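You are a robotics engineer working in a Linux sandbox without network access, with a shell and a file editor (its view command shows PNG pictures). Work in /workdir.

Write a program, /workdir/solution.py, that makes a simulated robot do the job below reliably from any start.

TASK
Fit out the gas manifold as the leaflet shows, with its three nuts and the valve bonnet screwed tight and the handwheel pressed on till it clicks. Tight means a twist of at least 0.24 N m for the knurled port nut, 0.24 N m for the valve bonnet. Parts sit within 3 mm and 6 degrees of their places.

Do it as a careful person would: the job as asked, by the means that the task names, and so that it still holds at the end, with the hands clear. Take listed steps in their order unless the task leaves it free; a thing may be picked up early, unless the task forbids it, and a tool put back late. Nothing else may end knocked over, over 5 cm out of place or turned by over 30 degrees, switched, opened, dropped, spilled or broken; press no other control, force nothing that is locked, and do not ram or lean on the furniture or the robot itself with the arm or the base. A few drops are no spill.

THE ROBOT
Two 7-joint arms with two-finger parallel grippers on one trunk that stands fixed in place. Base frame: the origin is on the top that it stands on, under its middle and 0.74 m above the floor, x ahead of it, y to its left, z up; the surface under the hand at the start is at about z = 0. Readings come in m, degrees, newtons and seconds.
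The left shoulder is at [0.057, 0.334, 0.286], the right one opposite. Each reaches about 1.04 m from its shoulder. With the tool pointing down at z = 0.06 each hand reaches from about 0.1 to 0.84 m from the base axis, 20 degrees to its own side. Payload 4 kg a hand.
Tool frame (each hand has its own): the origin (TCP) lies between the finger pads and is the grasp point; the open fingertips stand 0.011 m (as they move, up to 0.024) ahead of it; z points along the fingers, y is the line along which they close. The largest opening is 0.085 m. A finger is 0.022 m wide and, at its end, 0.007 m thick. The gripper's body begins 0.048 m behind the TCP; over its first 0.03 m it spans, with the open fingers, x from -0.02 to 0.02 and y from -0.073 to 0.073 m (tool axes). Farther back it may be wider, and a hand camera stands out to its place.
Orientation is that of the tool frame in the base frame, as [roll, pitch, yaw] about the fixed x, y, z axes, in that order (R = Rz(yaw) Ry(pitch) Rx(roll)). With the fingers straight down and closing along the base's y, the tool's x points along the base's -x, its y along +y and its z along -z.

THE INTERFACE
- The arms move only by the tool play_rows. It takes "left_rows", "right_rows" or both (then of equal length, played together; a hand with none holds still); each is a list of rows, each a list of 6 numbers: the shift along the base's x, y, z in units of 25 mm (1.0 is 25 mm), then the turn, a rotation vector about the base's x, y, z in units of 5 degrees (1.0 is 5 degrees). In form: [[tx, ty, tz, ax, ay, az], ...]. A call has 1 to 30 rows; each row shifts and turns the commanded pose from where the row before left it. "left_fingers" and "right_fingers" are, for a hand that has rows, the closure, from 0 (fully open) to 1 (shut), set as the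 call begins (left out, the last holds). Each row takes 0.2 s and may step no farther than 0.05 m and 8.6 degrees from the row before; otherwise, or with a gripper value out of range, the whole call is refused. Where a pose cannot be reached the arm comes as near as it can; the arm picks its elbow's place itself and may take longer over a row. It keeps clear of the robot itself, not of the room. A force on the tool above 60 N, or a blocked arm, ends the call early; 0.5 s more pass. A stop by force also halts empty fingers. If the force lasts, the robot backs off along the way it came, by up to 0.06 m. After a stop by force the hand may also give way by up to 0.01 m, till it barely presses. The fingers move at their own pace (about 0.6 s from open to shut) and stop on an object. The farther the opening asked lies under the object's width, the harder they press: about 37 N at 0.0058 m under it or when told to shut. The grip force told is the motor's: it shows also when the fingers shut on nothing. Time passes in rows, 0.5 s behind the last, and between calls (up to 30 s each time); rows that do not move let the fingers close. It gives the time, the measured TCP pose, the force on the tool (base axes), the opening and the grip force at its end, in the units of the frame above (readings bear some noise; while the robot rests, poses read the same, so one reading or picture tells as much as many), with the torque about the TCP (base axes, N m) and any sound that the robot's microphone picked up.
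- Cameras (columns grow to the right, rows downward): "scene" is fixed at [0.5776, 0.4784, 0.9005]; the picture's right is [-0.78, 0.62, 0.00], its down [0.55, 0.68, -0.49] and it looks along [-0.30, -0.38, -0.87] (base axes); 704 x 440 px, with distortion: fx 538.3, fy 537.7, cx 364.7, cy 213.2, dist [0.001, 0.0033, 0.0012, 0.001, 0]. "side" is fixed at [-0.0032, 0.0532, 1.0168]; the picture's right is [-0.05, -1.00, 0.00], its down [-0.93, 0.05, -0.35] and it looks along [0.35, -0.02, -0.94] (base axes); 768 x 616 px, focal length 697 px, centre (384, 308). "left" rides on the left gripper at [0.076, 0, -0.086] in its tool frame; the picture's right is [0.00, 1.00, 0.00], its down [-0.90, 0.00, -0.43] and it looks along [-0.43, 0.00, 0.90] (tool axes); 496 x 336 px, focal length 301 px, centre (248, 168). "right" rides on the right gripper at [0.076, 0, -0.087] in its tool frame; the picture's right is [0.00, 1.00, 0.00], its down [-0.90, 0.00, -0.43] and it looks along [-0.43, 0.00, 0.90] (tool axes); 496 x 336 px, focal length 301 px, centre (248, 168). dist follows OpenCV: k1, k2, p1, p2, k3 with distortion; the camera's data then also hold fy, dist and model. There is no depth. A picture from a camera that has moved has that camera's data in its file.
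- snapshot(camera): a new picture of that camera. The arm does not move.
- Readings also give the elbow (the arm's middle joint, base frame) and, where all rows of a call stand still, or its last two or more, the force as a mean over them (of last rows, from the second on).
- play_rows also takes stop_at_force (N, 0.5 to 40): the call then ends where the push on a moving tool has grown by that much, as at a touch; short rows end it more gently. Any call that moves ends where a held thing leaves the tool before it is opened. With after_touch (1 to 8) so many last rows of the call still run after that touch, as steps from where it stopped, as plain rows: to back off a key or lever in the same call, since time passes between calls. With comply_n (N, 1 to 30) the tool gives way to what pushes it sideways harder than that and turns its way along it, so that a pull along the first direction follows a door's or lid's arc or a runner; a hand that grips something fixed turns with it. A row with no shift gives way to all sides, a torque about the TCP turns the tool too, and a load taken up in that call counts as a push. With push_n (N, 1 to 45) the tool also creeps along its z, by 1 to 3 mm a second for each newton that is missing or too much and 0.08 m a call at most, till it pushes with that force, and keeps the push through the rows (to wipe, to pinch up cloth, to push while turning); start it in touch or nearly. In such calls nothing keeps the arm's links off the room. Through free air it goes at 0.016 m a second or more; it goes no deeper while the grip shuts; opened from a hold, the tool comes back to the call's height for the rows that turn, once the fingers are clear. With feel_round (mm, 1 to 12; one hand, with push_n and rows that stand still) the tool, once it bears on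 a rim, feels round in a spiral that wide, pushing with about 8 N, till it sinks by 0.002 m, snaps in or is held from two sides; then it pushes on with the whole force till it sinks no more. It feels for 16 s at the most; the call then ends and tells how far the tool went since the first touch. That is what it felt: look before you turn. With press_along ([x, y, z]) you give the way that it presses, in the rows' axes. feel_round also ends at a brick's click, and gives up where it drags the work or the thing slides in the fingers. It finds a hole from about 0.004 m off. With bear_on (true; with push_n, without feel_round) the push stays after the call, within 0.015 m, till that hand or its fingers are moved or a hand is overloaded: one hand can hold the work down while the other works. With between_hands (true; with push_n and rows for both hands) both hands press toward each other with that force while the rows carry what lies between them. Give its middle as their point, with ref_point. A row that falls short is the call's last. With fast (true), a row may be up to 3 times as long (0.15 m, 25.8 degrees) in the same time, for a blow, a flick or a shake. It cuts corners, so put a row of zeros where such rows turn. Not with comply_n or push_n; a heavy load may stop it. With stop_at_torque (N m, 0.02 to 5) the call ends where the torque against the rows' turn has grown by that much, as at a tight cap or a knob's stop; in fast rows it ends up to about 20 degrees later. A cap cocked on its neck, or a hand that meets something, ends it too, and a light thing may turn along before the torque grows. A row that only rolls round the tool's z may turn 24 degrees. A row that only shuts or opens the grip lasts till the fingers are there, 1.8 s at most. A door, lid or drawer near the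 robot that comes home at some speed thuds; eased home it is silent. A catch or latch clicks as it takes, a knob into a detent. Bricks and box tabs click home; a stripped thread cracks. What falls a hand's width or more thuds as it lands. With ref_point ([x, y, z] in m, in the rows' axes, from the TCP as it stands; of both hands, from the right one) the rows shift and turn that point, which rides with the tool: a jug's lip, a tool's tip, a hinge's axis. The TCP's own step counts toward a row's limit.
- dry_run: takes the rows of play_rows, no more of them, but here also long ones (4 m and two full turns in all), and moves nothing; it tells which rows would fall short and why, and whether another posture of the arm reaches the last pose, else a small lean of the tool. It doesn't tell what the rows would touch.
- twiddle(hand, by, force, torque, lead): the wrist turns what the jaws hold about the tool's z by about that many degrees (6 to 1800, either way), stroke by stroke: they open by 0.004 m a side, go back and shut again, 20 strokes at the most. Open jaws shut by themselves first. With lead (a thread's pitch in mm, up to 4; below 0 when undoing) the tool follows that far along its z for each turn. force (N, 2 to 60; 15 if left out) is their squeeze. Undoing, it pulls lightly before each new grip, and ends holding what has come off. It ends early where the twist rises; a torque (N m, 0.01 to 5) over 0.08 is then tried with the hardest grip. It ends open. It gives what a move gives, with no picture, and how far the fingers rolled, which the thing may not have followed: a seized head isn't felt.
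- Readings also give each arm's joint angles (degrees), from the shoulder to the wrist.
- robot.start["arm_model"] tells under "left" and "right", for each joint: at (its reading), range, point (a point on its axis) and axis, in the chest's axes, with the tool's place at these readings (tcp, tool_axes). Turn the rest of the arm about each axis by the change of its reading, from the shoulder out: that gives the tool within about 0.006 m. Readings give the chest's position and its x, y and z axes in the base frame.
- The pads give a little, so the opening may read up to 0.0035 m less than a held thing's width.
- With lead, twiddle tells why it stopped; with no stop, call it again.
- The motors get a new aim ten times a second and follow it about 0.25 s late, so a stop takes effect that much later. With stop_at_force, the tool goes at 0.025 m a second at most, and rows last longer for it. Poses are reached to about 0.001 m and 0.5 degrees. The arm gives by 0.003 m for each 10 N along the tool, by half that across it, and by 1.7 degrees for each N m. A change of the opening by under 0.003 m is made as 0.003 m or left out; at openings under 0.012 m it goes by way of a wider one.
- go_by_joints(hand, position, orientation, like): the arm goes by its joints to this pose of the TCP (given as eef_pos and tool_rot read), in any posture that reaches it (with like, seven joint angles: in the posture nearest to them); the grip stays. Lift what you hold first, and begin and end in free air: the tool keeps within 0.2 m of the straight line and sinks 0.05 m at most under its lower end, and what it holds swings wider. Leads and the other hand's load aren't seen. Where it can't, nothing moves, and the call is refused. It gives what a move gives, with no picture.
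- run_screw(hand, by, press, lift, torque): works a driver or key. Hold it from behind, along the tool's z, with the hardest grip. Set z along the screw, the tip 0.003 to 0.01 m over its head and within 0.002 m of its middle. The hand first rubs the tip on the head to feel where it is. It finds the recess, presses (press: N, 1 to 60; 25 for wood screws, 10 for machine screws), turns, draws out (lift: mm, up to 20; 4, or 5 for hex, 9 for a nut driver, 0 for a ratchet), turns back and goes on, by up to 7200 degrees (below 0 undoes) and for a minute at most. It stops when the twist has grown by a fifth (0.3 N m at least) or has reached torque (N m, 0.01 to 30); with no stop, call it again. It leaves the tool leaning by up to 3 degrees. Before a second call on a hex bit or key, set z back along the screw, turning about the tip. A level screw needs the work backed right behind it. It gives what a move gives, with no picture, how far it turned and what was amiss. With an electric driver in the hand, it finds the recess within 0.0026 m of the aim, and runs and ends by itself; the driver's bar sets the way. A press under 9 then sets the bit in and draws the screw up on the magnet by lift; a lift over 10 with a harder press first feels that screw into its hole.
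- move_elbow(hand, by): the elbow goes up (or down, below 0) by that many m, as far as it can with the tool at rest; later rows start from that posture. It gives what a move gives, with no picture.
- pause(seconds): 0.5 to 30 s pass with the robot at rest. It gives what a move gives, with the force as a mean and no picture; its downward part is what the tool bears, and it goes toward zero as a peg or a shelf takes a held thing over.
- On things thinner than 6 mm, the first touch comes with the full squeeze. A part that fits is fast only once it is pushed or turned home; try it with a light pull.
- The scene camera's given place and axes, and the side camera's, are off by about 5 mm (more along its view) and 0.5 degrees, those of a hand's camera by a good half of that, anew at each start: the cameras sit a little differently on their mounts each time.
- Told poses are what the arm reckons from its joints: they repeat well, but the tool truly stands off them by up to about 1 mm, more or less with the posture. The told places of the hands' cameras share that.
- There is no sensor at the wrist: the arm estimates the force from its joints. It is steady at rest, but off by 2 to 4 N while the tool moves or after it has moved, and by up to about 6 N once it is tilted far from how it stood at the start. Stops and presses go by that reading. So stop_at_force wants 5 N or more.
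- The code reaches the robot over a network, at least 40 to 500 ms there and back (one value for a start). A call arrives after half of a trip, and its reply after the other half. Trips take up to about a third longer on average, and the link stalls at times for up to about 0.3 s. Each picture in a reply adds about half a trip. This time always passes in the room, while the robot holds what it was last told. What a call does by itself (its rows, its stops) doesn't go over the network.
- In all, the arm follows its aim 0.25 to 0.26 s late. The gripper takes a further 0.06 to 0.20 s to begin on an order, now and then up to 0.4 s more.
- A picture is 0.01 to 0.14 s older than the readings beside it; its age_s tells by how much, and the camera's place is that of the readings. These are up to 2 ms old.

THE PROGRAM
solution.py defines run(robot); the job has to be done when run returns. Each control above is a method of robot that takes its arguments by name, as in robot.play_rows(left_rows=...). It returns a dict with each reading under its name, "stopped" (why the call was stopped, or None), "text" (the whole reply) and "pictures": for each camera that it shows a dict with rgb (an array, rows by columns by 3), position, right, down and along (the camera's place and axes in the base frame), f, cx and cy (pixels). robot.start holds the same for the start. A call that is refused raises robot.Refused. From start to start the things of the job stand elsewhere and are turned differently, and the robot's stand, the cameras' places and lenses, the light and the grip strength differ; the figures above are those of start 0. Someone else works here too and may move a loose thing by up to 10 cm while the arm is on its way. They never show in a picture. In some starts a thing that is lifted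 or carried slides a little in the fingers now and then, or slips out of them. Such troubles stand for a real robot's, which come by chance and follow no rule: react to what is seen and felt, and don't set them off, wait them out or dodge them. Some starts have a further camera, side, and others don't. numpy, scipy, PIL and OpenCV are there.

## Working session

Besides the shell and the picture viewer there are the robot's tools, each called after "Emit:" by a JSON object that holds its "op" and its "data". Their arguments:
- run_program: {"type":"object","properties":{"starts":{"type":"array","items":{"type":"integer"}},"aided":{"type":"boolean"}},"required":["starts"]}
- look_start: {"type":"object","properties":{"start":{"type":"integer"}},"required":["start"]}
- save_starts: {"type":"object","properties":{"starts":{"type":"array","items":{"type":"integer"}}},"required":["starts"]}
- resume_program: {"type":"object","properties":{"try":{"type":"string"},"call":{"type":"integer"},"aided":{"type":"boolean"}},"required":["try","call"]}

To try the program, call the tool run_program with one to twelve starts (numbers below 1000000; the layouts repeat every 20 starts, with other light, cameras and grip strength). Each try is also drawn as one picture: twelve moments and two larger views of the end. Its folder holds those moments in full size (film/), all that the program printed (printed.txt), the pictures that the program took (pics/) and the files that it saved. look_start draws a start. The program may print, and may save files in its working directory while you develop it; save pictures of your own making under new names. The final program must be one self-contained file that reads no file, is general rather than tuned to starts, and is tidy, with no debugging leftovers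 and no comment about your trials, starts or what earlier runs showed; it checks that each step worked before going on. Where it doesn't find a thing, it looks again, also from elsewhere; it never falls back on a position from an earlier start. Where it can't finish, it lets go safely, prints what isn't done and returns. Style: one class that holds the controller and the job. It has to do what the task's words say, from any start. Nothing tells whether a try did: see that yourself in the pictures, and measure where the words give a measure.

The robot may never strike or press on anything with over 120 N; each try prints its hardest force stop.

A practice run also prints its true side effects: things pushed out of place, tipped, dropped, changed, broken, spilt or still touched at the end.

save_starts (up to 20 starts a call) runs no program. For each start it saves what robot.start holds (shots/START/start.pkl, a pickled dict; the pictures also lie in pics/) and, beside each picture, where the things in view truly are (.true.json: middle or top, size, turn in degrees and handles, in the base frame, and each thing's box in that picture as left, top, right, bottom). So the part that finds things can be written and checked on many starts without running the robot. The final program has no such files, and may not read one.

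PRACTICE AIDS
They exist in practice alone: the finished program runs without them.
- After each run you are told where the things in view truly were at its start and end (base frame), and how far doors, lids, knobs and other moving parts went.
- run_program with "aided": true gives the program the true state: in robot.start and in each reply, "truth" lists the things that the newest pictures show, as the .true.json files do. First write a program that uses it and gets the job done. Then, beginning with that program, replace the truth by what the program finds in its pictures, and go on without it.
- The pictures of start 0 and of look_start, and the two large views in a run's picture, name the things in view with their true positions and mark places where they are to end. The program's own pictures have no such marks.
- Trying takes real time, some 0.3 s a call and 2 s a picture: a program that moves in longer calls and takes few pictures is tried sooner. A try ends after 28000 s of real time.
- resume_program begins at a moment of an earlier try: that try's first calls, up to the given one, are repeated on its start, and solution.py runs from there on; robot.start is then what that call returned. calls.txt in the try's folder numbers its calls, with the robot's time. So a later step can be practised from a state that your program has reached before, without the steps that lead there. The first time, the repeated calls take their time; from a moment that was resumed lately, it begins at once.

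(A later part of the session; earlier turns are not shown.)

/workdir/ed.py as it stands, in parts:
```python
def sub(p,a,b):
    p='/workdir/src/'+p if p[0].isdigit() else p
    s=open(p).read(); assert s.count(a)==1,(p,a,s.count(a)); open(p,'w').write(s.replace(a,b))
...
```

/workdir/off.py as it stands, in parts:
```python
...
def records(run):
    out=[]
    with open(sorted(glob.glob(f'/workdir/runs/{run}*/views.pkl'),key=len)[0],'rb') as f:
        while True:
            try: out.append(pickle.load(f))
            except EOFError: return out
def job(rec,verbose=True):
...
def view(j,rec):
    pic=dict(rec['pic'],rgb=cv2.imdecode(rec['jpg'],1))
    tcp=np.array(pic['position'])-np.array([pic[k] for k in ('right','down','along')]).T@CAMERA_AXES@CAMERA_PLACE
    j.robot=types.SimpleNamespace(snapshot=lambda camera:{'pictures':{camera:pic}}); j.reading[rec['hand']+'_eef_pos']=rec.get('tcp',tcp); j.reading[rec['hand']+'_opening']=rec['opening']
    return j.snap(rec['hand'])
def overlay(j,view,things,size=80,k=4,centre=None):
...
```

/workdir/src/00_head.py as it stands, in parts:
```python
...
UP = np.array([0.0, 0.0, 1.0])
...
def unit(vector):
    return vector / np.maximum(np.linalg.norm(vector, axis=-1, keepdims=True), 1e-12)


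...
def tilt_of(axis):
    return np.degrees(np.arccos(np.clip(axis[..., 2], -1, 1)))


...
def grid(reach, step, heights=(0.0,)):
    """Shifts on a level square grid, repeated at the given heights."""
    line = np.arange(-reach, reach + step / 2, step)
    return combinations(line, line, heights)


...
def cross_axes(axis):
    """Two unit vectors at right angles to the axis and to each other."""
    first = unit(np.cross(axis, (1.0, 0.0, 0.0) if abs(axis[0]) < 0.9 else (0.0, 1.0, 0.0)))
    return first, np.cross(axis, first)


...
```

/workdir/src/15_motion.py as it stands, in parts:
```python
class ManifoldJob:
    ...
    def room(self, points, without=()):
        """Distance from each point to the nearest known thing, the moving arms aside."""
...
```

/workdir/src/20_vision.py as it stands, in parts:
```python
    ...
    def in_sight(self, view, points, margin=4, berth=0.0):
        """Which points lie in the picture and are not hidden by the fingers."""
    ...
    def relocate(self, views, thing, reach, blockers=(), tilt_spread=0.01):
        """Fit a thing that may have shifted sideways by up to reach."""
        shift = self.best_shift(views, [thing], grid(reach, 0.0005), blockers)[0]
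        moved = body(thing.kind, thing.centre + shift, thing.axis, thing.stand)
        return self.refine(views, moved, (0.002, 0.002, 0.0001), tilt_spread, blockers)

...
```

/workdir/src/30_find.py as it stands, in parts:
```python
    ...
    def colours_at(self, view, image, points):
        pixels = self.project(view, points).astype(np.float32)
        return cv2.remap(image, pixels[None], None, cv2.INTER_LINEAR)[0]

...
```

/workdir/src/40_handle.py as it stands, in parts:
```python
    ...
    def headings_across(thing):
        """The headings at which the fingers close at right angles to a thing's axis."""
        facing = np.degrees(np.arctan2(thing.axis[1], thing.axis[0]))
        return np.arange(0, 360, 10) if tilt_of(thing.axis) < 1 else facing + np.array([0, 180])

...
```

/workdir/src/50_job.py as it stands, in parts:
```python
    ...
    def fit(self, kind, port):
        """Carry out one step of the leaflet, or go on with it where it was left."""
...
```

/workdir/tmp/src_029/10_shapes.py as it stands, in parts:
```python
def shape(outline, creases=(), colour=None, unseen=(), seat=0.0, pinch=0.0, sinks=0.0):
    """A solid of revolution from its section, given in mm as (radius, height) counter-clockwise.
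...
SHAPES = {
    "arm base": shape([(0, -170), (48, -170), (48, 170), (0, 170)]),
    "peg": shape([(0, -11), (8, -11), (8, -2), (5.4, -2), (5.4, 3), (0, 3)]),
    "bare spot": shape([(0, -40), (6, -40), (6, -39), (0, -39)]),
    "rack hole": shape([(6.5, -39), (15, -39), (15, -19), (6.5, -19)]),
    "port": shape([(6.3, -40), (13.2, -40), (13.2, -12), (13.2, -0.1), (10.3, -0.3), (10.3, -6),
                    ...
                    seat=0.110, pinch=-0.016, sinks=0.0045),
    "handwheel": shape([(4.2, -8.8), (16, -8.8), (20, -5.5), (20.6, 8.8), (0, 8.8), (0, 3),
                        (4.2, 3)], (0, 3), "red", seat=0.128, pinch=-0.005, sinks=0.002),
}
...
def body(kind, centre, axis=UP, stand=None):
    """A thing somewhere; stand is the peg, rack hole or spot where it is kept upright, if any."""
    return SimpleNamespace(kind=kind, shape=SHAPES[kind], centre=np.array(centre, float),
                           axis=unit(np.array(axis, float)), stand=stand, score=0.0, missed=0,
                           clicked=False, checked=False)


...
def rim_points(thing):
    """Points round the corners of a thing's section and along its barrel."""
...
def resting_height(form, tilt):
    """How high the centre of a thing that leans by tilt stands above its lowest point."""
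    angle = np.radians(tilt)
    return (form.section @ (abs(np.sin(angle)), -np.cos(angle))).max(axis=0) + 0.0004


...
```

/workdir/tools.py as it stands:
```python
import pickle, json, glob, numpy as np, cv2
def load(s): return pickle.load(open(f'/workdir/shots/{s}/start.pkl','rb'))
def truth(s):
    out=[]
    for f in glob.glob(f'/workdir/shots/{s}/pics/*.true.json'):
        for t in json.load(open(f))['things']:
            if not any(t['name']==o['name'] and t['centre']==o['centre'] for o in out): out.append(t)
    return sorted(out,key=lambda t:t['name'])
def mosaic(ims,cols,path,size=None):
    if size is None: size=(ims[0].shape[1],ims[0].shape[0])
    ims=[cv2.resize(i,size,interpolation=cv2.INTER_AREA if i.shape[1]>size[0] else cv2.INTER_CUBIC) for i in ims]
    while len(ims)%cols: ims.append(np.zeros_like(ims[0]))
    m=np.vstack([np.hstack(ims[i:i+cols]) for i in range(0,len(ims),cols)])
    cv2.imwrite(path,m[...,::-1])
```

```bash
cd /workdir && cat src/20_vision.py; cat x8.py; cat seg.sh
```

```text
    # ------------------------------------------------------------------ pictures

    def snap(self, hand):
        """A hand camera's picture with its place corrected by the calibration."""
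        picture = self.robot.snapshot(camera=hand)["pictures"][hand]
        told = np.array([picture[key] for key in ("right", "down", "along")], float)
        view = SimpleNamespace(
            hand=hand, told_place=np.array(picture["position"], float),
            told_axes=Rotation.from_matrix(told).as_matrix(), focal=picture["f"],
            middle=np.array([picture["cx"], picture["cy"]]) - 0.5,
            opening=self.opening(hand), raw=picture["rgb"].astype(np.float32))
        view.tcp, view.tool = self.position(hand), view.told_axes.T @ CAMERA_AXES
        self.apply_calibration(view)
        self.keep(view, picture)  # DEV
        return view

    def apply_calibration(self, view):
        mount = self.mount[view.hand]
        view.place = view.told_place + view.tool @ mount[:3]
        view.axes = view.told_axes @ Rotation.from_rotvec(view.tool @ mount[3:]).as_matrix().T
        view.rgb = cv2.GaussianBlur(view.raw * self.white[view.hand], (0, 0), 0.6)
        view.tints = {}

    @staticmethod
    def project(view, points):
        local = (points - view.place) @ view.axes.T
        return view.middle + view.focal * local[..., :2] / np.maximum(local[..., 2:], 1e-3)

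    @staticmethod
    def rays(view, pixels):
        flat = (np.asarray(pixels, float) - view.middle) / view.focal
        return np.concatenate([flat, np.ones_like(flat[..., :1])], axis=-1) @ view.axes

    def point_at_height(self, view, pixels, height):
        rays = self.rays(view, pixels)
        return view.place + rays * ((height - view.place[2]) / np.minimum(rays[..., 2:], -1e-3))

    def in_sight(self, view, points, margin=4, berth=0.0):
        """Which points lie in the picture and are not hidden by the fingers."""
        pixels = self.project(view, points)
        seen = ((pixels > margin) & (pixels < np.array(view.raw.shape[1::-1]) - margin)).all(-1)
        eye = (view.place - view.tcp) @ view.tool
        way = (points - view.place) @ view.tool
        for plane in (HALF_PAD + 0.001, 0.0, -HALF_PAD - 0.001):
            share = (plane - eye[0]) / np.minimum(way[..., 0], -1e-9)
            out = np.abs(eye[1] + share * way[..., 1]) - view.opening / 2
            back = tip_reach(view.opening) + 0.001 + berth - (eye[2] + share * way[..., 2])
            seen &= ~((share < 1) & (back > 0) & (out > 0.0008 - berth)
                      & (out < 0.011 + berth + 0.8 * back))
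        return seen

    @staticmethod
    def tint(view, colour):
        """How much each pixel looks like a colour, from 0 to 1."""
        if colour not in view.tints:
            red, green, blue = np.moveaxis(np.log(view.rgb + 8), -1, 0)
            grey = (red + green + blue) / 3
            light = grey - np.median(grey)
            plain = 0.25 - np.abs(red - green) - np.abs(blue - green)
            evidence = {
                "brass": lambda: np.minimum(green - blue - 0.3, 2 * (red - green + 0.05)),
                "copper": lambda: np.minimum(red - green - 0.3, green - blue - 0.1),
                "red": lambda: np.minimum(red - green - 0.38, 0.35 - np.abs(green - blue)),
                "blue": lambda: np.minimum(blue - red - 0.35, 2 * (blue - green - 0.12)),
                "green": lambda: np.minimum(green - red - 0.35, 2 * (green - blue - 0.08)),
                "white": lambda: np.minimum(grey - cv2.medianBlur(
                    (40 * grey).astype(np.uint8), 71) / 40 - 0.1, plain),
                "black": lambda: np.minimum(-light - 0.45, plain + 0.1),
            }[colour]()
            view.tints[colour] = np.clip(0.5 + 3 * evidence, 0, 1).astype(np.float32)
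        return view.tints[colour]

    # ------------------------------------------------------------------ fitting models to edges

    @staticmethod
    def contour(thing, eye):
        """Points on the edges of a thing seen from eye: place, tangent, outward, on its outline."""
        form, axis = thing.shape, thing.axis
        first, second = cross_axes(axis)
        toward = unit((eye - thing.centre) - axis * ((eye - thing.centre) @ axis))
        groups = []
        for index, (radius, height) in enumerate(form.section):
            if radius == 0:
                continue
            before, after = form.normals[index - 1], form.normals[index]
            angles = np.linspace(0, 2 * np.pi, int(20 + 2000 * radius), endpoint=False)[:, None]
            out = np.cos(angles) * first + np.sin(angles) * second
            points = thing.centre + radius * out + height * axis
            facing = [dot(r * out + z * axis, eye - points) > 0 for r, z in (before, after)]
            rim = facing[0] != facing[1]
            keep = rim | (facing[0] & (index in form.creases))
            if before[0] * after[1] > before[1] * after[0] and index not in form.unseen:
                normals = (before[0] + after[0]) * out + (before[1] + after[1]) * axis
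                groups.append((points[keep], np.cross(axis, out[keep]), normals[keep], rim[keep]))
            heights = np.arange(height + 0.0015, form.section[(index + 1) % len(form.section), 1]
                                - 0.001, 0.002)[:, None]
            lean = radius / max((eye - thing.centre) @ toward, radius)
            if after[0] > 0.99 and lean < 0.5 and index + 1 not in form.unseen:
                for side in (1, -1):
                    out = lean * toward + side * np.sqrt(1 - lean ** 2) * np.cross(axis, toward)
                    ones = np.ones_like(heights)
                    groups.append((thing.centre + radius * out + heights * axis, ones * axis,
                                   ones * out, ones[:, 0] > 0))
        points, tangents, normals, rim = (np.concatenate(column) for column in zip(*groups))
        line = unit(eye - points)[:, None] * np.geomspace(0.001, 0.08, 40)[:, None]
        seen = ~inside(thing, points[:, None] + line).any(1)
        rim &= ~inside(thing, points[:, None] - line).any(1)
        return points[seen], tangents[seen], normals[seen], rim[seen]

    def edges(self, view, thing, span, blockers=()):
        """Edge strength across each contour point, and how its pixel moves with the point."""
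        points, tangents, normals, outline = self.contour(thing, view.place)
        seen = self.in_sight(view, points)
        for blocker in blockers:
            line = np.linspace(0.01, 0.7, 90)[:, None] * (view.place - points)[:, None]
            seen &= ~inside(blocker, points[:, None] + line).any(1)
        points, tangents, normals, outline = (a[seen] for a in (points, tangents, normals, outline))
        offsets = np.arange(-span, span + 0.01, EDGE_STEP)
        if len(points) == 0:
            return SimpleNamespace(points=points, slope=points, offsets=offsets,
                                   strength=np.zeros((0, len(offsets))))
        pixels = self.project(view, points)
        along = unit(self.project(view, points + 1e-4 * tangents) - pixels)
        across = along[:, ::-1] * (1, -1)
        outward = self.project(view, points + 1e-4 * normals) - pixels
        across *= np.where((across * outward).sum(1) < 0, -1, 1)[:, None]
        slope = np.stack([((self.project(view, points + 1e-5 * step) - pixels) * across).sum(1)
                          for step in np.eye(3)], axis=1) / 1e-5

        def sample(image, shift, aside=0.0):
            lines = (pixels + aside * along)[:, None] + (offsets + shift)[:, None] * across[:, None]
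            return cv2.remap(image, lines.astype(np.float32), None, cv2.INTER_LINEAR,
                             borderMode=cv2.BORDER_REPLICATE)

        step = sum(sample(view.rgb, 0.75, aside) - sample(view.rgb, -0.75, aside)
                   for aside in (-1.0, 0.0, 1.0)) / 3
        contrast = np.linalg.norm(step, axis=2) / (sample(view.rgb, 0).mean(2) + 60)
        strength = contrast ** 2 / (contrast ** 2 + 0.1 ** 2) + 0.1 * np.minimum(contrast, 1)
        if thing.shape.colour not in (None, "white"):  # white in shade is like the board
            tint = self.tint(view, thing.shape.colour)
            inner, outer = sample(tint, -1.75), sample(tint, 1.75)
            strength *= np.where(outline[:, None], 0.25 + 0.75 * np.clip(inner - outer, 0, 1),
                                 0.4 + 0.4 * np.maximum(inner, outer))
        return SimpleNamespace(points=points, slope=slope, offsets=offsets, strength=strength)

    @staticmethod
    def nearest_edges(edges, reach):
        """For each contour point: the pixels to the likeliest edge, and that edge's strength."""
        strength, offsets = edges.strength, edges.offsets
        left, middle, right = strength[:, :-2], strength[:, 1:-1], strength[:, 2:]
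        merit = middle * ((middle >= left) & (middle > right)) \
            * np.exp(-0.5 * (offsets[1:-1] / reach) ** 2)
        best = (np.arange(len(merit)), merit.argmax(1))
        bend = np.minimum(left[best] - 2 * middle[best] + right[best], -1e-9)
        fine = np.clip(0.5 * (left[best] - right[best]) / bend, -0.5, 0.5)
        return offsets[1:-1][best[1]] + EDGE_STEP * fine, merit[best]

    def best_shift(self, views, things, shifts, blockers=()):
        """Of the given shifts of the things, the one that lays them best on the edges."""
        nearest = min(np.linalg.norm(view.place - things[0].centre) for view in views)
        span = np.ceil(1.3 * np.abs(shifts).max() * views[0].focal / nearest) + 2
        found = [self.edges(view, thing, span, blockers) for view in views for thing in things]
        strength = np.concatenate([edges.strength for edges in found])
        if len(strength) < 12:
            return np.zeros(3), 0.0
        slope = np.concatenate([edges.slope for edges in found])
        columns = np.clip(np.round((slope @ shifts.T + span) / EDGE_STEP), 0, strength.shape[1] - 1)
        scores = np.take_along_axis(strength, columns.astype(int), axis=1).mean(0)
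        return shifts[scores.argmax()], scores.max()

    def refine(self, views, thing, spread, tilt_spread, blockers=(), axes=np.eye(3)):
        """Fit a thing to the edges near it.

        The spreads tell how far it may have shifted along each of the axes and turned about them.
        """
        fitted = body(thing.kind, thing.centre, thing.axis, thing.stand)
        prior = np.zeros((5, 5))
        prior[:3, :3] = axes / np.square(spread) @ axes.T
        for reach in (2.5, 2.0, 1.5, 1.5, 1.0, 1.0):
            found = [self.edges(view, fitted, 5, blockers) for view in views]
            points = np.concatenate([edges.points for edges in found])
            if len(points) < 12:
                fitted.score = 0.0
                return fitted
            slope = np.concatenate([edges.slope for edges in found])
            miss, weight = np.hstack([self.nearest_edges(edges, reach) for edges in found])
            tips = np.array(cross_axes(fitted.axis))
            prior[3:, 3:] = tips @ axes / np.square(np.radians(tilt_spread)) @ (tips @ axes).T
            design = np.hstack([slope, np.cross(points - fitted.centre, slope) @ tips.T])
            gone = np.r_[fitted.centre - thing.centre, tips @ np.cross(thing.axis, fitted.axis)]
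            weighted = design.T * weight / EDGE_NOISE ** 2
            step = np.linalg.solve(weighted @ design + prior, weighted @ miss - prior @ gone)
            fitted.centre = fitted.centre + step[:3]
            fitted.axis = unit(fitted.axis + np.cross(step[3:] @ tips, fitted.axis))
            fitted.score = weight.mean()
        return fitted

    def relocate(self, views, thing, reach, blockers=(), tilt_spread=0.01):
        """Fit a thing that may have shifted sideways by up to reach."""
        shift = self.best_shift(views, [thing], grid(reach, 0.0005), blockers)[0]
        moved = body(thing.kind, thing.centre + shift, thing.axis, thing.stand)
        return self.refine(views, moved, (0.002, 0.002, 0.0001), tilt_spread, blockers)

    def resolve(self, views, kind, rough):
        """The pose of a part that stands, lies or leans near a rough place."""
        form = SHAPES[kind]
        floors = np.unique([self.floor_height(point) for point in rough + grid(0.03, 0.03)])
        shifts = grid(0.006 + 0.6 * form.radius, 0.001, floors - floors[0])
        turn, tilts, places = 18, range(18, 91 if kind in EITHER_WAY_UP else 181, 18), [rough]
        if kind in TUBES.values():
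            turn, tilts, places = 6, (78, 90), rough + grid(0.03, 0.015)

        def guess(place, tilt, heading):
            thing = body(kind, np.r_[place[:2], floors[0] + resting_height(form, tilt)],
                         about(UP, heading) @ about((0, 1, 0), tilt) @ UP)
            shift, thing.score = self.best_shift(views, [thing], shifts)
            thing.centre += shift
            return thing

        upright = [guess(place, 0, 0) for place in places]
        tilted = [guess(rough, tilt, heading) for tilt in tilts for heading in np.linspace(
            0, 360, max(round(360 / turn * np.sin(np.radians(tilt))), 1), endpoint=False)]
        fits = [self.refine(views, self.refine(views, thing, 0.003, 15), 0.002, 6)
                for things, count in ((upright, 2), (tilted, 6))
                for thing in sorted(things, key=lambda thing: -thing.score)[:count]]
        for fit in fits:
            fit.score *= self.room(rim_points(fit), self.loose).min() > -0.004
        self.log("  resolve", kind, [(round(float(tilt_of(f.axis))), round(float(f.score), 2)) for f in fits])  # DEV
        best = max(fits, key=lambda fit: fit.score + 0.03 * (tilt_of(fit.axis) < 8))
        if kind in EITHER_WAY_UP and best.axis[2] < 0:
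            best.axis = -best.axis
        standing = floors + resting_height(form, 0)
        height = standing[np.abs(standing - best.centre[2]).argmin()]
        if best.score and tilt_of(best.axis) < 8 and abs(height - best.centre[2]) < 0.003:
            return self.relocate(views, body(kind, np.r_[best.centre[:2], height]), 0.002)
        return best

    def adjust(self, views):
        """Fit the manifold's place to views of it, and the camera's mounting if that is unknown."""
        hand = views[0].hand
        prior = np.diag(1 / np.array([0.004] * 3 + [0.006] * 3 + [0.05, 0.05, 0.00005, 0.1]) ** 2)
        free = slice(6 if hand in self.calibrated else 0, None)
        far = grid(0.021, 0.0007, np.arange(-5, 6) * 0.003)
        near = grid(0.005, 0.0005, (-0.002, 0, 0.002))
        rounds = [(far, 1), (far, 1), (near, 1)] + [(None, reach) for reach in (2, 1.5, 1, 1, 1)]
        for shifts, reach in rounds:
            marks = self.landmarks()
            designs, misses, weights = [], [], []
            for view in views:
                if shifts is not None:
                    shift = self.best_shift([view], marks, shifts @ view.axes)[0]
                for mark in marks:
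                    edges = self.edges(view, mark, 4)
                    miss, weight = self.nearest_edges(edges, reach)
                    if shifts is not None:
                        miss, weight = edges.slope @ shift, np.full(len(miss), 0.05)
                    designs.append(np.hstack([
                        -edges.slope @ view.tool,
                        -np.cross(edges.points - view.place, edges.slope) @ view.tool, edges.slope,
                        np.cross(edges.points - self.kit_origin, edges.slope)[:, 2:]]))
                    misses.append(miss)
                    weights.append(weight)
            design, miss, weight = (np.concatenate(a) for a in (designs, misses, weights))
            gone, step = np.r_[self.mount[hand], 0, 0, self.kit_origin[2], 0], np.zeros(10)
            weighted = design.T * weight / EDGE_NOISE ** 2
            step[free] = np.linalg.solve((weighted @ design + prior)[free, free],
                                         (weighted @ miss - prior @ gone)[free])
            self.mount[hand] = self.mount[hand] + step[:6]
            self.place_kit(self.kit_origin + step[6:9], self.kit_yaw + np.degrees(step[9]))
            for view in views:
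                self.apply_calibration(view)
        return weight.mean()


# fault injection: about half of the parts are dropped on their first carry
_plain_command = ManifoldJob.command
_D = {'seen': set(), 'rows': None}
TRIES = 8
def _dropping(self, control, **k):
    if 'rng' not in _D:
        _D['rng'] = np.random.default_rng(int(self.robot.start['pictures']['left']['rgb'].sum() % 100000))
    for hand in SIDE:
        held, rows = self.held[hand], k.get(hand + '_rows')
        if control == 'play_rows' and held is not None and rows and len(k) == 1 and np.abs(rows).max() > 0.05:
            step = self.to_do()[0]
            if step not in _D['seen']:
                _D['seen'].add(step); _D['rows'] = int(_D['rng'].integers(3, 20)) if _D['rng'].random() < 0.5 else None
            if _D['rows'] is not None:
                if _D['rows'] > len(rows): _D['rows'] -= len(rows); continue
                n, _D['rows'] = _D['rows'], None
                _plain_command(self, control, **{hand + '_rows': rows[:n]})
                for w in (0.008, -0.006):
                    r = _plain_command(self, control, **{hand + '_rows': [STILL] * 3, hand + '_fingers': float(1 - (held.width + w) / FULL_OPENING)})
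                self.robot.snapshot(camera='scene'); t = _near(self, held.kind, self.position(hand) * (1, 1, 0))
                self.log('INJECT drop', held.kind, self.kit_coordinates(self.position(hand)).round(3), t and (self.kit_coordinates(np.array(t['centre'])).round(3), t.get('tilt')))
                self.reading = dict(r, stopped='the held thing left the tool'); return self.reading
    if not any(self.held.values()): _D['rows'] = None
    return _plain_command(self, control, **k)
ManifoldJob.command = _dropping
#!/bin/bash
# seg.sh RUN FROM TO [width]
awk -v a=$2 -v b=$3 '{n=$1; if ($1 ~ /^\[/) n=substr($1,2)} n+0>=a && n+0<=b' runs/$1/log.txt | grep -v " steel \| resolve \| elbow \|s survey \| stored \| wound \| ready " | sed 's/array//g; s/np.True_/T/; s/np.False_/F/; s/stopped in row/row/; s/the force on the tool changed by as much as was asked.*/force/; s/; the commanded pose.*//; s/ age 0//; s/\([ [(-]\)0\./\1./g' | cut -c1-${4:-200}
```

```bash
cd /workdir && ./seg.sh 031_start58 940 1135 230 | head -70
```

```text
945 p188 1774s  stroke [ .4144 -.0905 .1128] [-1.2, 2.1, -1.1] .19 17.6 [78.4, 51.8, 76.6, 107.9, -55.1, 68.9, -87.9] | TRUE [.415, -.09, .111] tilt 0 yaw 68.0
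950 p188 1787s  stroke [ .4136 -.0912 .1113] [-2.7, -1.0, -2.4] .09 17.8 [78.4, 52.2, 76.8, 107.8, -55.2, 69.2, -88.2] | TRUE [.414, -.09, .11] tilt 0 yaw 169.0
967 p188 1810s  tighten [.15, .29, .32] [.33, .44, .43, .5, .62, .42, .57, .73] | TRUE [.414, -.09, .11] tilt 0 yaw 161.0
974 p190 1820s verify bonnet VENT [-.0008 .001 ] .0003 .3790 .6285 | TRUE [.414, -.09, .11] tilt 0 err [.3 .4 .3]
974 p190 1820s STEP ('handwheel', 'VENT')
983 p193 1836s inspected handwheel [ .5474 -.2878 .0122] 18.3858 [ .3128 -.0402 .949 ] .6940 | TRUE [.547, -.288, .011] tilt 18 err [.4 .2 1.2]
983 p193 1836s  way out [.015 . . ] -.0004 .0008
983 p193 1836s grasp right [ .5458 -.2876 .033 172.6776 . ] 18.3858 10.0836
987 p194 1847s  last look [ .0004 . -. ] .7444 [.001 .0003 .0003]
990 p194 1853s  gripped .0421 [-.0005 -.0008 -.0005] 32.6
991 p194 1854s  lifted [.002 . .0203] | TRUE held [ .0019 -.0001 .021 ] tilt 19
995 p194 1861s INJECT drop handwheel [-.04 -.143 .176] (([-.086, -.149, .019]), 180)
995 p194 1861s  play short right [ .3742 -.1127 .1759 -150. 18.3858] [ .3739 -.1124 .1756] True [] [20.4, 10.8, -18.1, 127.0, 14.0, 25.2, -19.4]
995 p194 1861s LOST handwheel [ .3739 -.1124 .1756] .0356
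995 p194 1861s TROUBLE the handwheel is not in the fingers
1003 p195 1878s kit check [ .001 -.0005 . ] .6416
1003 p195 1878s STEP ('handwheel', 'VENT')
1014 p199 1901s inspected handwheel [ .3288 -.1179 .0152] .4989 [-.0087 -. 1. ] .7472 | TRUE [.328, -.118, .019] tilt 180 err [ .8 .1 -3.8]
1014 p199 1901s  way out [. . .] -.0015 -.0015
1014 p199 1901s grasp right [ .3288 -.1179 .0328 340. . ] .4687 2.1732
1017 p200 1908s  last look [ .0001 -.0002 . ] .7616 [-.0006 -. -.0005]
1020 p200 1914s  gripped .041 [.0007 .0004 .0006] 29.8
1020 p200 1914s  way out [. . .] -.0021 -.0021
1021 p200 1916s  lifted [.0005 . .0181] | TRUE held [.0013 .0002 .014 ] tilt 180
1023 p201 1920s  held [ .0004 -.0002 .0178] [-.0045 -.0032 -1. ] was [.0005 . .0181] [.58, .58, .59, .6, .4, .6, .53, .32, .41, .18] | TRUE held [ .0012 -.0002 .0139] tilt 179
1023 p201 1920s  guide bonnet [-. -.0006 . ] .6568
1025 p201 1924s  above [ .0001 -.0004 .0007] | TRUE [.414, -.09, .148] tilt 180 yaw 73.0
   [1026 play_rows] row 6 (right hand): force
1026 p201 1925s  play short right [ .4147 -.0906 .1451 -29.7 -.2571] [ .4151 -.0901 .1546] True [] [24.6, 27.2, -13.2, 102.7, 7.7, 51.3, 109.1]
1026 p201 1925s  down .0068 [-1.2, 2.6, -.2] | TRUE [.414, -.09, .14] tilt 180 yaw 73.0
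1027 p201 1943s  feel None
   [1028 play_rows] row 4 (right hand): force
1028 p201 1944s  play short right [ .4188 -.0909 .1458 -30.9 . ] [ .4184 -.0917 .1542] True [] [22.6, 27.2, -15.2, 102.9, 8.8, 50.6, 108.4]
1028 p201 1944s  felt .0064 | TRUE [.417, -.091, .14] tilt 179 yaw 73.0
1031 p202 1947s  held [.0004 . .0171] [-.0092 -.003 -1. ] was [ .0004 -.0002 .0178] [.6, .6, .59, .59, .42, .59, .5, .3, .48, .18] | TRUE held [ .0014 -. .0129] tilt 180
1031 p202 1947s  guide bonnet [ . -.0002 . ] .6328
1035 p202 1954s  above [-.0003 -. .0014] | TRUE [.413, -.089, .147] tilt 180 yaw 73.0
   [1036 play_rows] row 5 (right hand): force
1036 p202 1956s  play short right [ .4142 -.09 .1438 -29.901 -.5272] [ .4139 -.0899 .1543] True [] [22.9, 27.0, -15.9, 103.4, 9.8, 50.5, 106.8]
1036 p202 1956s  down .0071 [.7, -1.5, -1.1] | TRUE [.413, -.089, .14] tilt 180 yaw 73.0
1037 p202 1972s  feel None
   [1038 play_rows] row 3 (right hand): force
1038 p202 1974s  play short right [ .4168 -.0883 .1451 -29.3965 -.4 ] [ .4175 -.0902 .1542] True [] [22.1, 27.9, -17.3, 102.1, 11.1, 51.9, 105.6]
1038 p202 1974s  felt .0070 | TRUE [.416, -.09, .14] tilt 179 yaw 72.0
1041 p203 1977s  held [ .0005 -.0003 .018 ] [-.0113 -.0029 -.9999] was [.0004 . .0171] [.59, .59, .59, .59, .41, .59, .54, .24, .43, .19] | TRUE held [ .0018 -.0004 .014 ] tilt 180
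1041 p203 1977s  guide bonnet [-.0004 -.0006 . ] .6273
1043 p203 1981s  above [ .0001 -.0002 -.0004] | TRUE [.413, -.09, .147] tilt 179 yaw 72.0
   [1044 play_rows] row 5 (right hand): force
1044 p203 1983s  play short right [ .4144 -.0903 .1464 -29.9974 -.6471] [ .4149 -.0899 .1542] True [] [21.8, 27.6, -18.0, 102.8, 11.7, 51.3, 104.7]
1044 p203 1983s  down .0061 [.0, 1.7, -.3] | TRUE [.414, -.089, .14] tilt 179 yaw 72.0
1045 p203 2000s  feel None
   [1046 play_rows] row 4 (right hand): force
1046 p203 2002s  play short right [ .418 -.0896 .1461 -31.093 -1. ] [ .4179 -.0911 .1543] True [] [20.2, 28.0, -19.7, 102.4, 12.5, 51.6, 104.4]
1046 p203 2002s  felt .0062 | TRUE [.417, -.09, .14] tilt 180 yaw 72.0
1047 p203 2003s TROUBLE the handwheel does not go into place at the VENT port
1052 p204 2014s kit check [ .0005 -.001 . ] .6360
1054 p205 2017s  held [ .0003 -.0001 .0177] [-.0173 -.0021 -.9998] was [ .0005 -.0003 .018 ] [.64, .64, .64, .63, .4, .63, .49, .28, .42, .17] | TRUE held [.001 .0004 .0138] tilt 180
1057 p205 2024s STEP ('bonnet', 'VENT')
1079 p205 2062s  tighten [.1, .23, .12] [.42, .63, .34, .26, .57, .41, .55, .45] | TRUE [.414, -.09, .11] tilt 0 yaw 159.0
1086 p207 2073s verify bonnet VENT [.0001 . ] .0004 .3978 .6450 | TRUE [.414, -.09, .11] tilt 0 err [.4 .4 .4]
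1086 p207 2073s STEP ('handwheel', 'VENT')
1094 p210 2089s inspected handwheel [ .3736 -.2886 .0159] .2443 [-.0032 -.0028 1. ] .7666 | TRUE [.373, -.289, .019] tilt 180 err [ .6 .4 -3.1]
1094 p210 2089s  way out [. . .] -.0008 -.0008
1094 p210 2089s grasp right [ .3736 -.2886 .0335 210. . ] -.2391 1.6525
1097 p211 2097s  last look [-.0006 -. . ] .7422 [-.0001 -.0006 -.0003]
1100 p211 2102s  gripped .0418 [.0003 .0004 .0001] 32.9
1100 p211 2102s  way out [. . .] -.0009 -.0009
1101 p211 2104s  lifted [-.0005 . .0177] | TRUE held [-. -.0002 .0137] tilt 179
1103 p212 2107s  held [-.0011 .0002 .0173] [-.0059 .0019 -1. ] was [-.0005 . .0177] [.64, .64, .64, .63, .38, .63, .46, .43, .38, .18] | TRUE held [-.0004 -. .0141] tilt 179
1103 p212 2107s  guide bonnet [-.0004 -.0002 . ] .6526
```

```bash
cd /workdir && grep -E "resolve handwheel" runs/031_start58/log.txt | cut -c1-220 | head; python pics.py 031_start58 3 191 192 193 197 198 199; cat off.py; cat pics.py
```

```text
983 p193 1836s  resolve handwheel [(17, 0.67), (18, 0.69), (18, 0.69), (161, 0.54), (13, 0.0), (18, 0.68), (20, 0.47)]
1014 p199 1901s  resolve handwheel [(0, 0.75), (177, 0.62), (177, 0.63), (177, 0.63), (163, 0.0), (159, 0.46), (163, 0.47)]
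1094 p210 2089s  resolve handwheel [(0, 0.77), (175, 0.65), (157, 0.43), (175, 0.64), (175, 0.64), (162, 0.44), (177, 0.61)]
1172 p221 2273s  resolve handwheel [(0, 0.76), (178, 0.6), (175, 0.63), (175, 0.62), (178, 0.6), (176, 0.62), (177, 0.6)]
1253 p232 2461s  resolve handwheel [(0, 0.73), (175, 0.62), (174, 0.62), (176, 0.6), (171, 0.47), (157, 0.42), (175, 0.62)]
1335 p243 2651s  resolve handwheel [(0, 0.73), (176, 0.63), (176, 0.62), (177, 0.63), (172, 0.51), (177, 0.6), (177, 0.57)]
1414 p254 2839s  resolve handwheel [(0, 0.76), (176, 0.64), (175, 0.64), (177, 0.62), (175, 0.64), (174, 0.52), (156, 0.0)]
1494 p265 3027s  resolve handwheel [(1, 0.74), (175, 0.63), (174, 0.65), (177, 0.62), (162, 0.42), (173, 0.51), (174, 0.63)]
from tools import *
import sys,time,types,copy
np.set_printoptions(precision=4,suppress=True,linewidth=200)
exec(compile(''.join(open(f).read() for f in sorted(glob.glob('/workdir/src/*.py'))),'joined','exec'))
ManifoldJob.log=lambda s,*a: print(*a) if s.verbose else None
for n in ('keep','check','check_held','check_line'): setattr(ManifoldJob,n,lambda s,*a:'')
def records(run):
    out=[]
    with open(sorted(glob.glob(f'/workdir/runs/{run}*/views.pkl'),key=len)[0],'rb') as f:
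        while True:
            try: out.append(pickle.load(f))
            except EOFError: return out
def job(rec,verbose=True):
    j=ManifoldJob.__new__(ManifoldJob); s=copy.deepcopy(rec['state']); j.verbose=verbose
    for k in ('mount','white','kit_origin','kit_yaw','aim'): setattr(j,k,s[k])
    j.loose=[]
    for k,c,a,st,sc in s['loose']:
        j.loose.append(body(k,c,a,st and body(*st))); j.loose[-1].score=sc
    j.fitted={p:[body(*t) for t in v] for p,v in s['fitted'].items()}
    j.held={}
    for h,v in s['held'].items():
        j.held[h]=v and body(*v[:3])
        if v: j.held[h].width=v[3]
    j.reading={h+'_opening':rec['opening'] if h==rec['hand'] else 0.085 for h in SIDE}; j.bench_frame=None if j.kit_origin is None else (j.kit_origin,j.kit_yaw); j.full_holes=[]; j.calibrated=set(); j.last_seen={}; j.failed_grasps=[]; j.searches=collections.Counter()
    return j
def view(j,rec):
    pic=dict(rec['pic'],rgb=cv2.imdecode(rec['jpg'],1))
    tcp=np.array(pic['position'])-np.array([pic[k] for k in ('right','down','along')]).T@CAMERA_AXES@CAMERA_PLACE
    j.robot=types.SimpleNamespace(snapshot=lambda camera:{'pictures':{camera:pic}}); j.reading[rec['hand']+'_eef_pos']=rec.get('tcp',tcp); j.reading[rec['hand']+'_opening']=rec['opening']
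    return j.snap(rec['hand'])
def overlay(j,view,things,size=80,k=4,centre=None):
    u,v=j.project(view,things[0].centre if centre is None else centre); u,v=int(u),int(v)
    im=cv2.getRectSubPix(np.clip(view.raw,0,255).astype(np.uint8),(size+1,size+1),(u,v)); im=cv2.resize(im,None,fx=k,fy=k,interpolation=cv2.INTER_CUBIC)
    for t in things:
        P,_,_,o=j.contour(t,view.place); s=j.in_sight(view,P)
        for q,oo in zip(j.project(view,P[s]),o[s]):
            x,y=((q-(u,v)+size/2+0.5)*k-0.5).round().astype(int)
            if 0<=x<im.shape[1]-1 and 0<=y<im.shape[0]-1: im[y:y+2,x:x+2]=(255,0,255) if oo else (0,255,255)
    return im
def full(j,view,things=(),boxes=(),text=''):
    im=np.clip(view.raw,0,255).astype(np.uint8).copy()
    P=[j.contour(t,view.place)[0] for t in things]
    for b in boxes:
        lo,hi=np.array(b); c=np.array([[lo[0],lo[1]],[lo[0],hi[1]],[hi[0],hi[1]],[hi[0],lo[1]],[lo[0],lo[1]]])
        P+=[j.kit_point(np.c_[np.linspace(c[i],c[i+1],90),np.full(90,hi[2])]) for i in range(4)]
    for p in P:
        for x,y in j.project(view,p[j.in_sight(view,p,1)]).round().astype(int): im[y,x]=(255,0,255)
    cv2.putText(im,str(text),(4,16),0,0.55,(255,255,0),2)
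    return im
def rectify(j,view,c,half=0.02,n=320):
    g=np.linspace(-half,half,n); P=np.stack(np.meshgrid(g,g,indexing='ij')+(np.zeros((n,n)),),-1)+c
    return cv2.remap(view.raw,j.project(view,P).astype(np.float32),None,cv2.INTER_CUBIC)
# python pics.py RUN COLS p1 p2 ... (numbers as in the log's pN)
from off import *
R=records(sys.argv[1]); ims=[]
for a in sys.argv[3:]:
    for i in (range(int(a.split('-')[0]),int(a.split('-')[1])+1) if '-' in a else [int(a)]):
        im=cv2.imdecode(R[i-1]['jpg'],1); cv2.putText(im,str(i),(4,16),0,0.55,(255,255,0),2); ims.append(im)
c=int(sys.argv[2]); w=min(1488//c,992); mosaic(ims,c,'tmp/a.png',(w,w*336//496))
```

View /workdir/tmp/a.png

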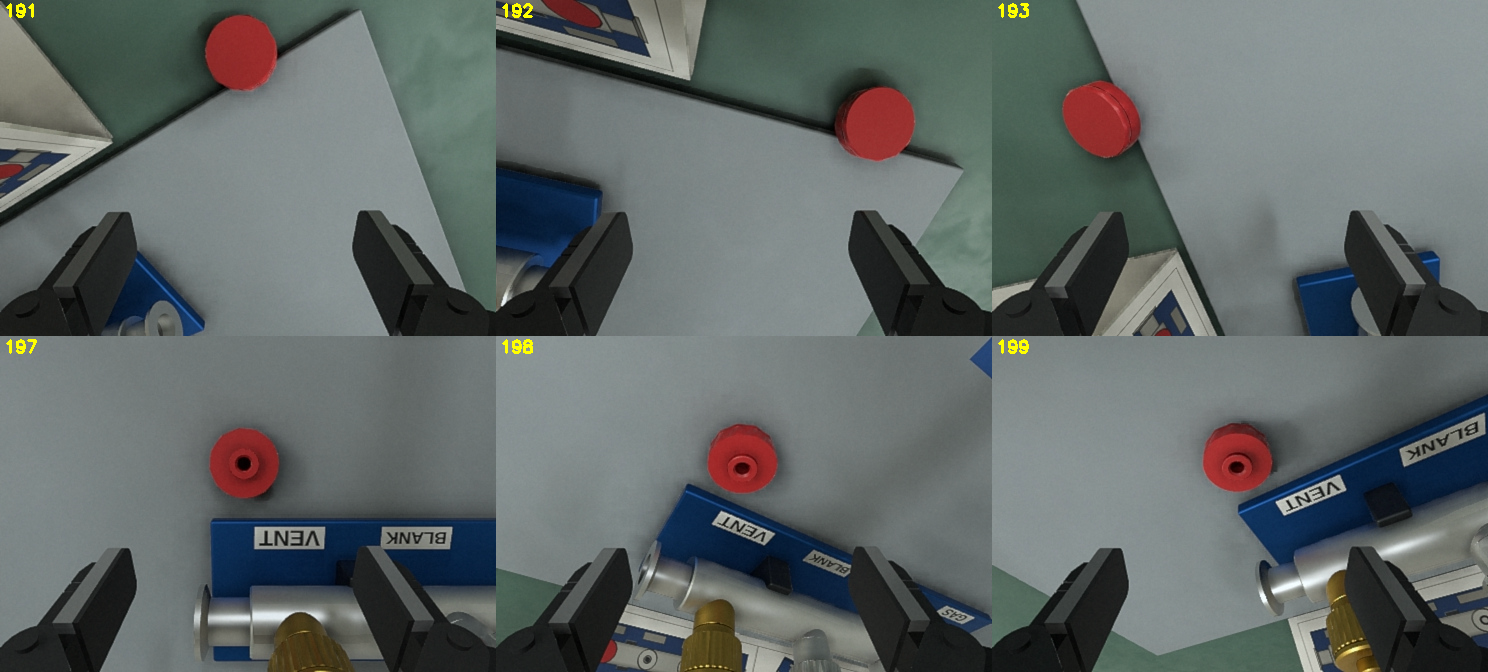

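```bash
cd /workdir && cat > t40.py <<'E'
from off import *
R=records('031_start58'); ims=[]
outl=eval(sys.argv[1]); cre=eval(sys.argv[2])
SHAPES['handwheel']=shape(outl,cre,"red",seat=0.128,pinch=-0.005,sinks=0.002)
for p,c,a in [(193,(.547,-.288,.011),( .3128,-.0402,.949)),(192,(.547,-.288,.011),( .3128,-.0402,.949)),(198,(.328,-.118,.019),(0,0,-1)),(199,(.328,-.118,.019),(0,0,-1)),(209,(.373,-.289,.019),(0,0,-1))]:
    j=job(R[p-1]); v=view(j,R[p-1]); t=body('handwheel',c,a)
    f=j.relocate([v],t,0.002); print(p,f.score,f.centre-t.centre)
    ims.append(overlay(j,v,[],size=96,k=3,centre=f.centre)); ims.append(overlay(j,v,[f],size=96,k=3))
mosaic(ims[::2]+ims[1::2],5,'tmp/a.png',(291,291))
E
python t40.py "[(4.2,-8.8),(8.5,-8.8),(8.5,-3),(20.6,-3),(20.6,8.8),(0,8.8),(0,3),(4.2,3)]" "(0,1,3,4)"
```

```text
193 0.615291596706727 [0.0005 0.0001 0.    ]
192 0.7050502493814775 [ 0.0003 -0.0003  0.    ]
198 0.5113338990381069 [0.0012 0.0004 0.    ]
199 0.5221292831261856 [ 0.001  -0.0005  0.    ]
209 0.4598049267248116 [0.0012 0.0008 0.    ]
```

View /workdir/tmp/a.png

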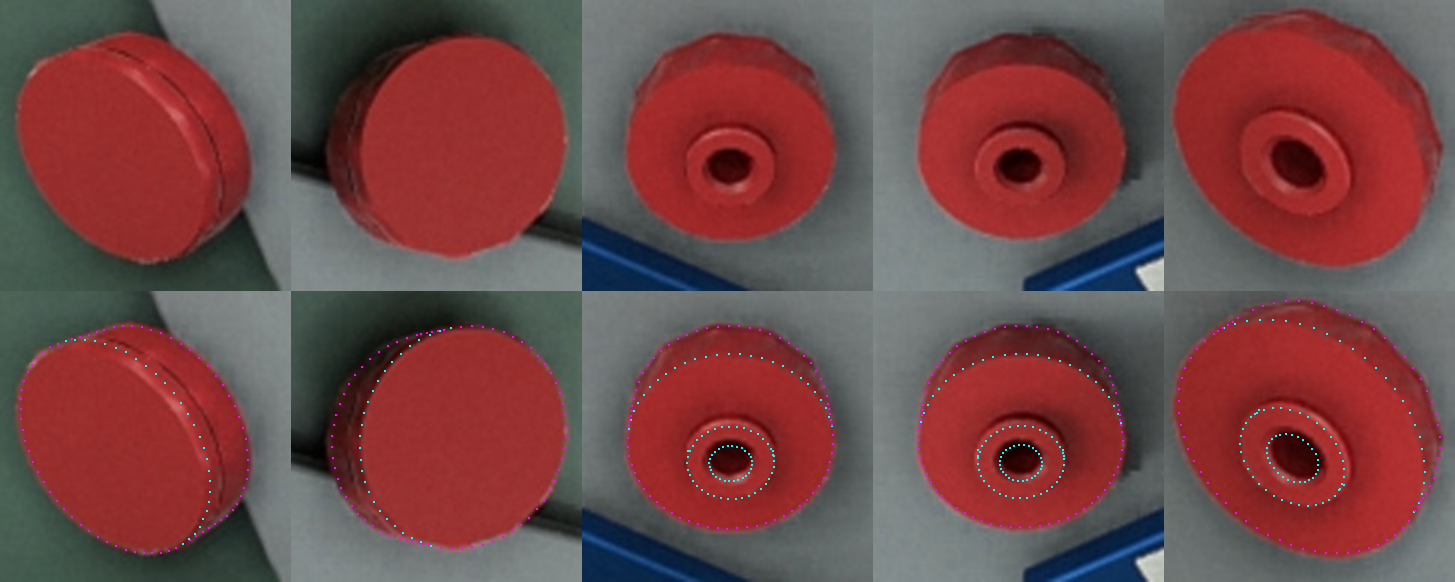

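```bash
cd /workdir && cat > ed_a.py <<'E'
from ed import *
sub('src/10_shapes.py','''    "handwheel": shape([(4.2, -8.8), (16, -8.8), (20, -5.5), (20.6, 8.8), (0, 8.8), (0, 3),
                        (4.2, 3)], (0, 3), "red", seat=0.128, pinch=-0.005, sinks=0.002),''',
'''    "handwheel": shape([(4.2, -8.8), (8.5, -8.8), (8.5, -5.5), (20, -5.5), (20.6, 8.8), (0, 8.8),
                        (0, 3), (4.2, 3)], (0, 1, 3, 4), "red",
                       seat=0.128, pinch=-0.005, sinks=0.002),''')
sub('src/20_vision.py','''            fit.score *= self.room(rim_points(fit), self.loose).min() > -0.004
''','''            fit.score *= self.room(rim_points(fit), self.loose).min() > -0.004
            if kind == "handwheel":
                fit.score *= self.has_plain_top(views, fit)
''')
sub('src/20_vision.py','''    def resolve(self''','''    def has_plain_top(self, views, thing):
        """False if a dark hole shows where the closed top of a thing should be."""
        points = (thing.centre + thing.shape.top * thing.axis
                  + grid(0.007, 0.001)[:, :2] @ np.array(cross_axes(thing.axis)))
        for view in views:
            faces = unit(view.place - thing.centre) @ thing.axis > 0.7
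            if faces and self.in_sight(view, points).all():
                light = self.colours_at(view, view.rgb, points).sum(axis=1)
                self.log("  plain top", light.min() / np.median(light))  # DEV
                if light.min() < 0.6 * np.median(light):
                    return False
        return True

    def resolve(self''')
E
python ed_a.py
cat > t41.py <<'E'
from off import *
import re
for run in sorted(glob.glob('runs/0[23][0-9]_start*')):
    if int(run[5:8]) not in eval(sys.argv[1]): continue
    L=[l for l in open(run+'/log.txt') if 'inspected '+sys.argv[2] in l]
    if not L: continue
    R=records(run[5:])
    for l in L[:3]:
        p=int(l.split()[1][1:]); j=job(R[p-1],False); V=[view(j,r) for r in R[p-3:p]]
        c=np.array(re.search(r'\[(.*?)\]',l).group(1).split(),float); out=[]
        j.log=lambda *a: out.append(a)
        f=j.resolve(V,sys.argv[2],c+(0.002,-0.002,0))
        pl=[round(float(a[1]),2) for a in out if 'plain' in a[0]]
        print(run[5:],p,f.centre,round(tilt_of(f.axis)),round(f.score,2),'| was',c,l.split('|')[0].split()[-1],'|',l.split('|')[1].strip()[:42],min(pl or [9]),flush=True)
E
python t41.py "(26,29,31)" handwheel
```

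```text
Traceback (most recent call last):
  File "/workdir/t41.py", line 14, in <module>
    print(run[5:],p,f.centre,round(tilt_of(f.axis)),round(f.score,2),'| was',c,l.split('|')[0].split()[-1],'|',l.split('|')[1].strip()[:42],min(pl or [9]),flush=True)
                                                                                                               ~~~~~~~~~~~~^^^
IndexError: list index out of range
```

```bash
cd /workdir && sed -i "s/l.split('|')\[1\].strip()\[:42\]/l.split('|')[-1].strip()[:42] if '|' in l else ''/; s/l.split('|')\[0\].split()\[-1\]/l.split(']')[1].split()[0],l.split('|')[0].split()[-1]/" t41.py && python t41.py "(26,29,31)" handwheel | cut -c1-170
```

```text
026_start40 125 [ 0.3783 -0.3251  0.0191] 0 0.64 | was [ 0.3783 -0.3251  0.0191] 0.0001 0.6432 |  0.92
026_start41 143 [ 0.4451 -0.2292  0.0192] 0 0.67 | was [ 0.4451 -0.2292  0.0192] 7.9000e-05 0.6701 |  0.92
026_start42 125 [ 0.5257 -0.4039  0.0193] 0 0.69 | was [ 0.5257 -0.4039  0.0192] 0.0001 0.6916 |  0.95
026_start43 117 [ 0.3502 -0.4248  0.0109] 17 0.73 | was [ 0.3502 -0.4247  0.0109] 17.3431 0.7373 |  0.94
026_start44 154 [ 0.3253 -0.3503  0.0192] 0 0.71 | was [ 0.3253 -0.3503  0.0192] 5.8928e-05 0.7135 |  0.97
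026_start45 123 [ 0.3386 -0.2297  0.0191] 0 0.66 | was [ 0.3386 -0.2297  0.0191] 5.2768e-05 0.6648 |  0.93
026_start46 127 [ 0.3352 -0.3331  0.0192] 0 0.75 | was [ 0.3352 -0.3331  0.0192] 6.9197e-05 0.7466 |  0.96
026_start47 143 [ 0.5011 -0.4822  0.0192] 0 0.75 | was [ 0.5011 -0.4821  0.0192] 7.5995e-05 0.7551 |  0.91
026_start49 123 [ 0.3386 -0.3851  0.0192] 0 0.68 | was [ 0.3386 -0.385   0.0192] 0.0001 0.6822 |  0.93
029_start50 124 [ 0.4191 -0.4123  0.0192] 0 0.67 | was [ 0.4191 -0.4123  0.0192] 5.9678e-05 0.6727 |  0.97
029_start51 135 [ 0.4133 -0.2724  0.0193] 0 0.63 | was [ 0.4133 -0.2724  0.0193] 5.0358e-05 0.6305 |  0.93
029_start52 135 [ 0.4338 -0.234   0.0191] 0 0.7 | was [ 0.4338 -0.2341  0.0191] 0.0001 0.6995 |  0.92
029_start53 139 [ 0.2874 -0.3488  0.0192] 0 0.74 | was [ 0.2874 -0.3488  0.0192] 6.9926e-05 0.7449 |  0.9
029_start54 121 [ 0.421  -0.476   0.0192] 0 0.63 | was [ 0.421  -0.476   0.0192] 9.6932e-05 0.6306 |  0.95
029_start55 127 [ 0.3453 -0.2678  0.0192] 0 0.73 | was [ 0.3453 -0.2678  0.0192] 6.7242e-05 0.7390 |  0.91
029_start57 196 [ 0.3029 -0.2132  0.0192] 0 0.7 | was [ 0.3029 -0.2132  0.0192] 0.0001 0.6952 |  0.91
029_start58 120 [ 0.5473 -0.2877  0.0117] 15 0.65 | was [ 0.5473 -0.2877  0.0122] 18.4774 0.6473 |  0.94
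029_start59 165 [ 0.3467 -0.2689  0.0192] 0 0.65 | was [ 0.3467 -0.2689  0.0192] 0.0001 0.6426 |  0.93
031_start45 216 [ 0.3389 -0.2296  0.0192] 0 0.71 | was [ 0.3389 -0.2296  0.0192] 0.0001 0.7083 | TRUE [0.339, -0.23, 0.019] tilt 0 err [-0. 0.95
031_start46 277 [ 0.3351 -0.3334  0.0192] 0 0.74 | was [ 0.3351 -0.3334  0.0192] 0.0001 0.7376 | TRUE [0.335, -0.333, 0.019] tilt 0 err [ 0 0.97
031_start58 193 [ 0.5474 -0.2878  0.0122] 18 0.7 | was [ 0.5474 -0.2878  0.0122] 18.3858 0.6940 | TRUE [0.547, -0.288, 0.011] tilt 18 err [0 0.97
031_start58 199 [ 0.3287 -0.118   0.0191] 176 0.55 | was [ 0.3288 -0.1179  0.0152] 0.4989 0.7472 | TRUE [0.328, -0.118, 0.019] tilt 180 err [ 0.03
031_start58 210 [ 0.3737 -0.2886  0.0196] 177 0.51 | was [ 0.3736 -0.2886  0.0159] 0.2443 0.7666 | TRUE [0.373, -0.289, 0.019] tilt 180 err [ 0.04
```

```bash
cd /workdir && cat > ed_a.py <<'E'
from ed import *
sub('src/20_vision.py','''        standing = floors + resting_height(form, 0)
        height = standing[np.abs(standing - best.centre[2]).argmin()]
        if best.score and tilt_of(best.axis) < 8 and abs(height - best.centre[2]) < 0.003:
            return self.relocate(views, body(kind, np.r_[best.centre[:2], height]), 0.002)
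''','''        plumb = np.copysign(UP, best.axis[2])
        standing = floors + resting_height(form, tilt_of(plumb))
        height = standing[np.abs(standing - best.centre[2]).argmin()]
        if best.score and best.axis @ plumb > 0.99 and abs(height - best.centre[2]) < 0.003:
            return self.relocate(views, body(kind, np.r_[best.centre[:2], height], plumb), 0.002)
''')
sub('src/40_handle.py','''        return np.arange(0, 360, 10) if tilt_of(thing.axis) < 1 else facing + np.array([0, 180])''',
'''        return facing + np.arange(0, 360, 10 if abs(thing.axis[2]) > 0.9998 else 180)''')
E
python ed_a.py; cat t10.py; python build.py resume 031_start58 1003; grep -n "resume" build.py | head
```

```text
from off import *
j=job(records('018_start17')[30]); j.aim={h:READY[h].copy() for h in SIDE}
for thing in (body('poppet',[0.4981,-0.325,0.0082],[0.9921,0.0108,0.1254]),body('bonnet',[0.5231,-0.4048,0.0165],[0.5597,0.554,-0.6163]),body('handwheel',[0.25,-0.3,0.0192],[0,0,-1]),body('nut',[0.25,0.2,0.0222],[0,0,-1]),body('nut',[0.47,0.2,0.0282],[1,0,0]),body('ferrule',[0.45,0.1,0.0202],[0,1,0]),body('copper pipe',[0.25,0.2,0.0163],[1,0,0]),body('copper pipe',[0.45,0.0,0.0163],[0,1,0]),body('ring',[0.25,0.2,0.0119])):
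  print('=====',thing.kind)
  for step in range(4):
    j.loose=[t for t in j.loose if t.kind!=thing.kind]+[thing]; t=time.time()
    port='VENT' if thing.kind in ('poppet','bonnet','handwheel') else 'GAS'
    g=j.fitting_grasp(thing,port,20); plan=None if g else j.turning_plan(thing)
    if not g and not (plan and plan.stands): g=j.fitting_grasp(thing,port,55)
    if g or not plan: print(' ->', bool(g), round(time.time()-t,1)); break
    held=j.in_tool(thing,plan.pose[:3],tool_axes(plan.pose),plan.width); j.aim[plan.hand]=shifted(plan.pose,LIFT*UP); j.forget(thing)
    spots=j.free_spots(plan.hand,j.aim[plan.hand][:3],()); P=j.resting_poses(plan.hand,held,plan.pitch,spots[:8])
    if not len(P): P=j.resting_poses(plan.hand,held,plan.pitch,spots[8:])
    b=j.in_base(held,P[0][:3]-0.026*UP,tool_axes(P[0])); j.aim[plan.hand]=READY[plan.hand].copy()
    ax=UP*np.sign(b.axis[2]) if plan.stands else unit(b.axis*(1,1,0)); thing=body(thing.kind,np.r_[b.centre[:2],0.01+resting_height(b.shape,tilt_of(ax))],np.abs(ax) if plan.stands else ax); print('  now',thing.centre,thing.axis,round(time.time()-t,1))
  j.forget(thing)
2053 lines
7:    if len(sys.argv)>1 and sys.argv[1]=='resume':
```

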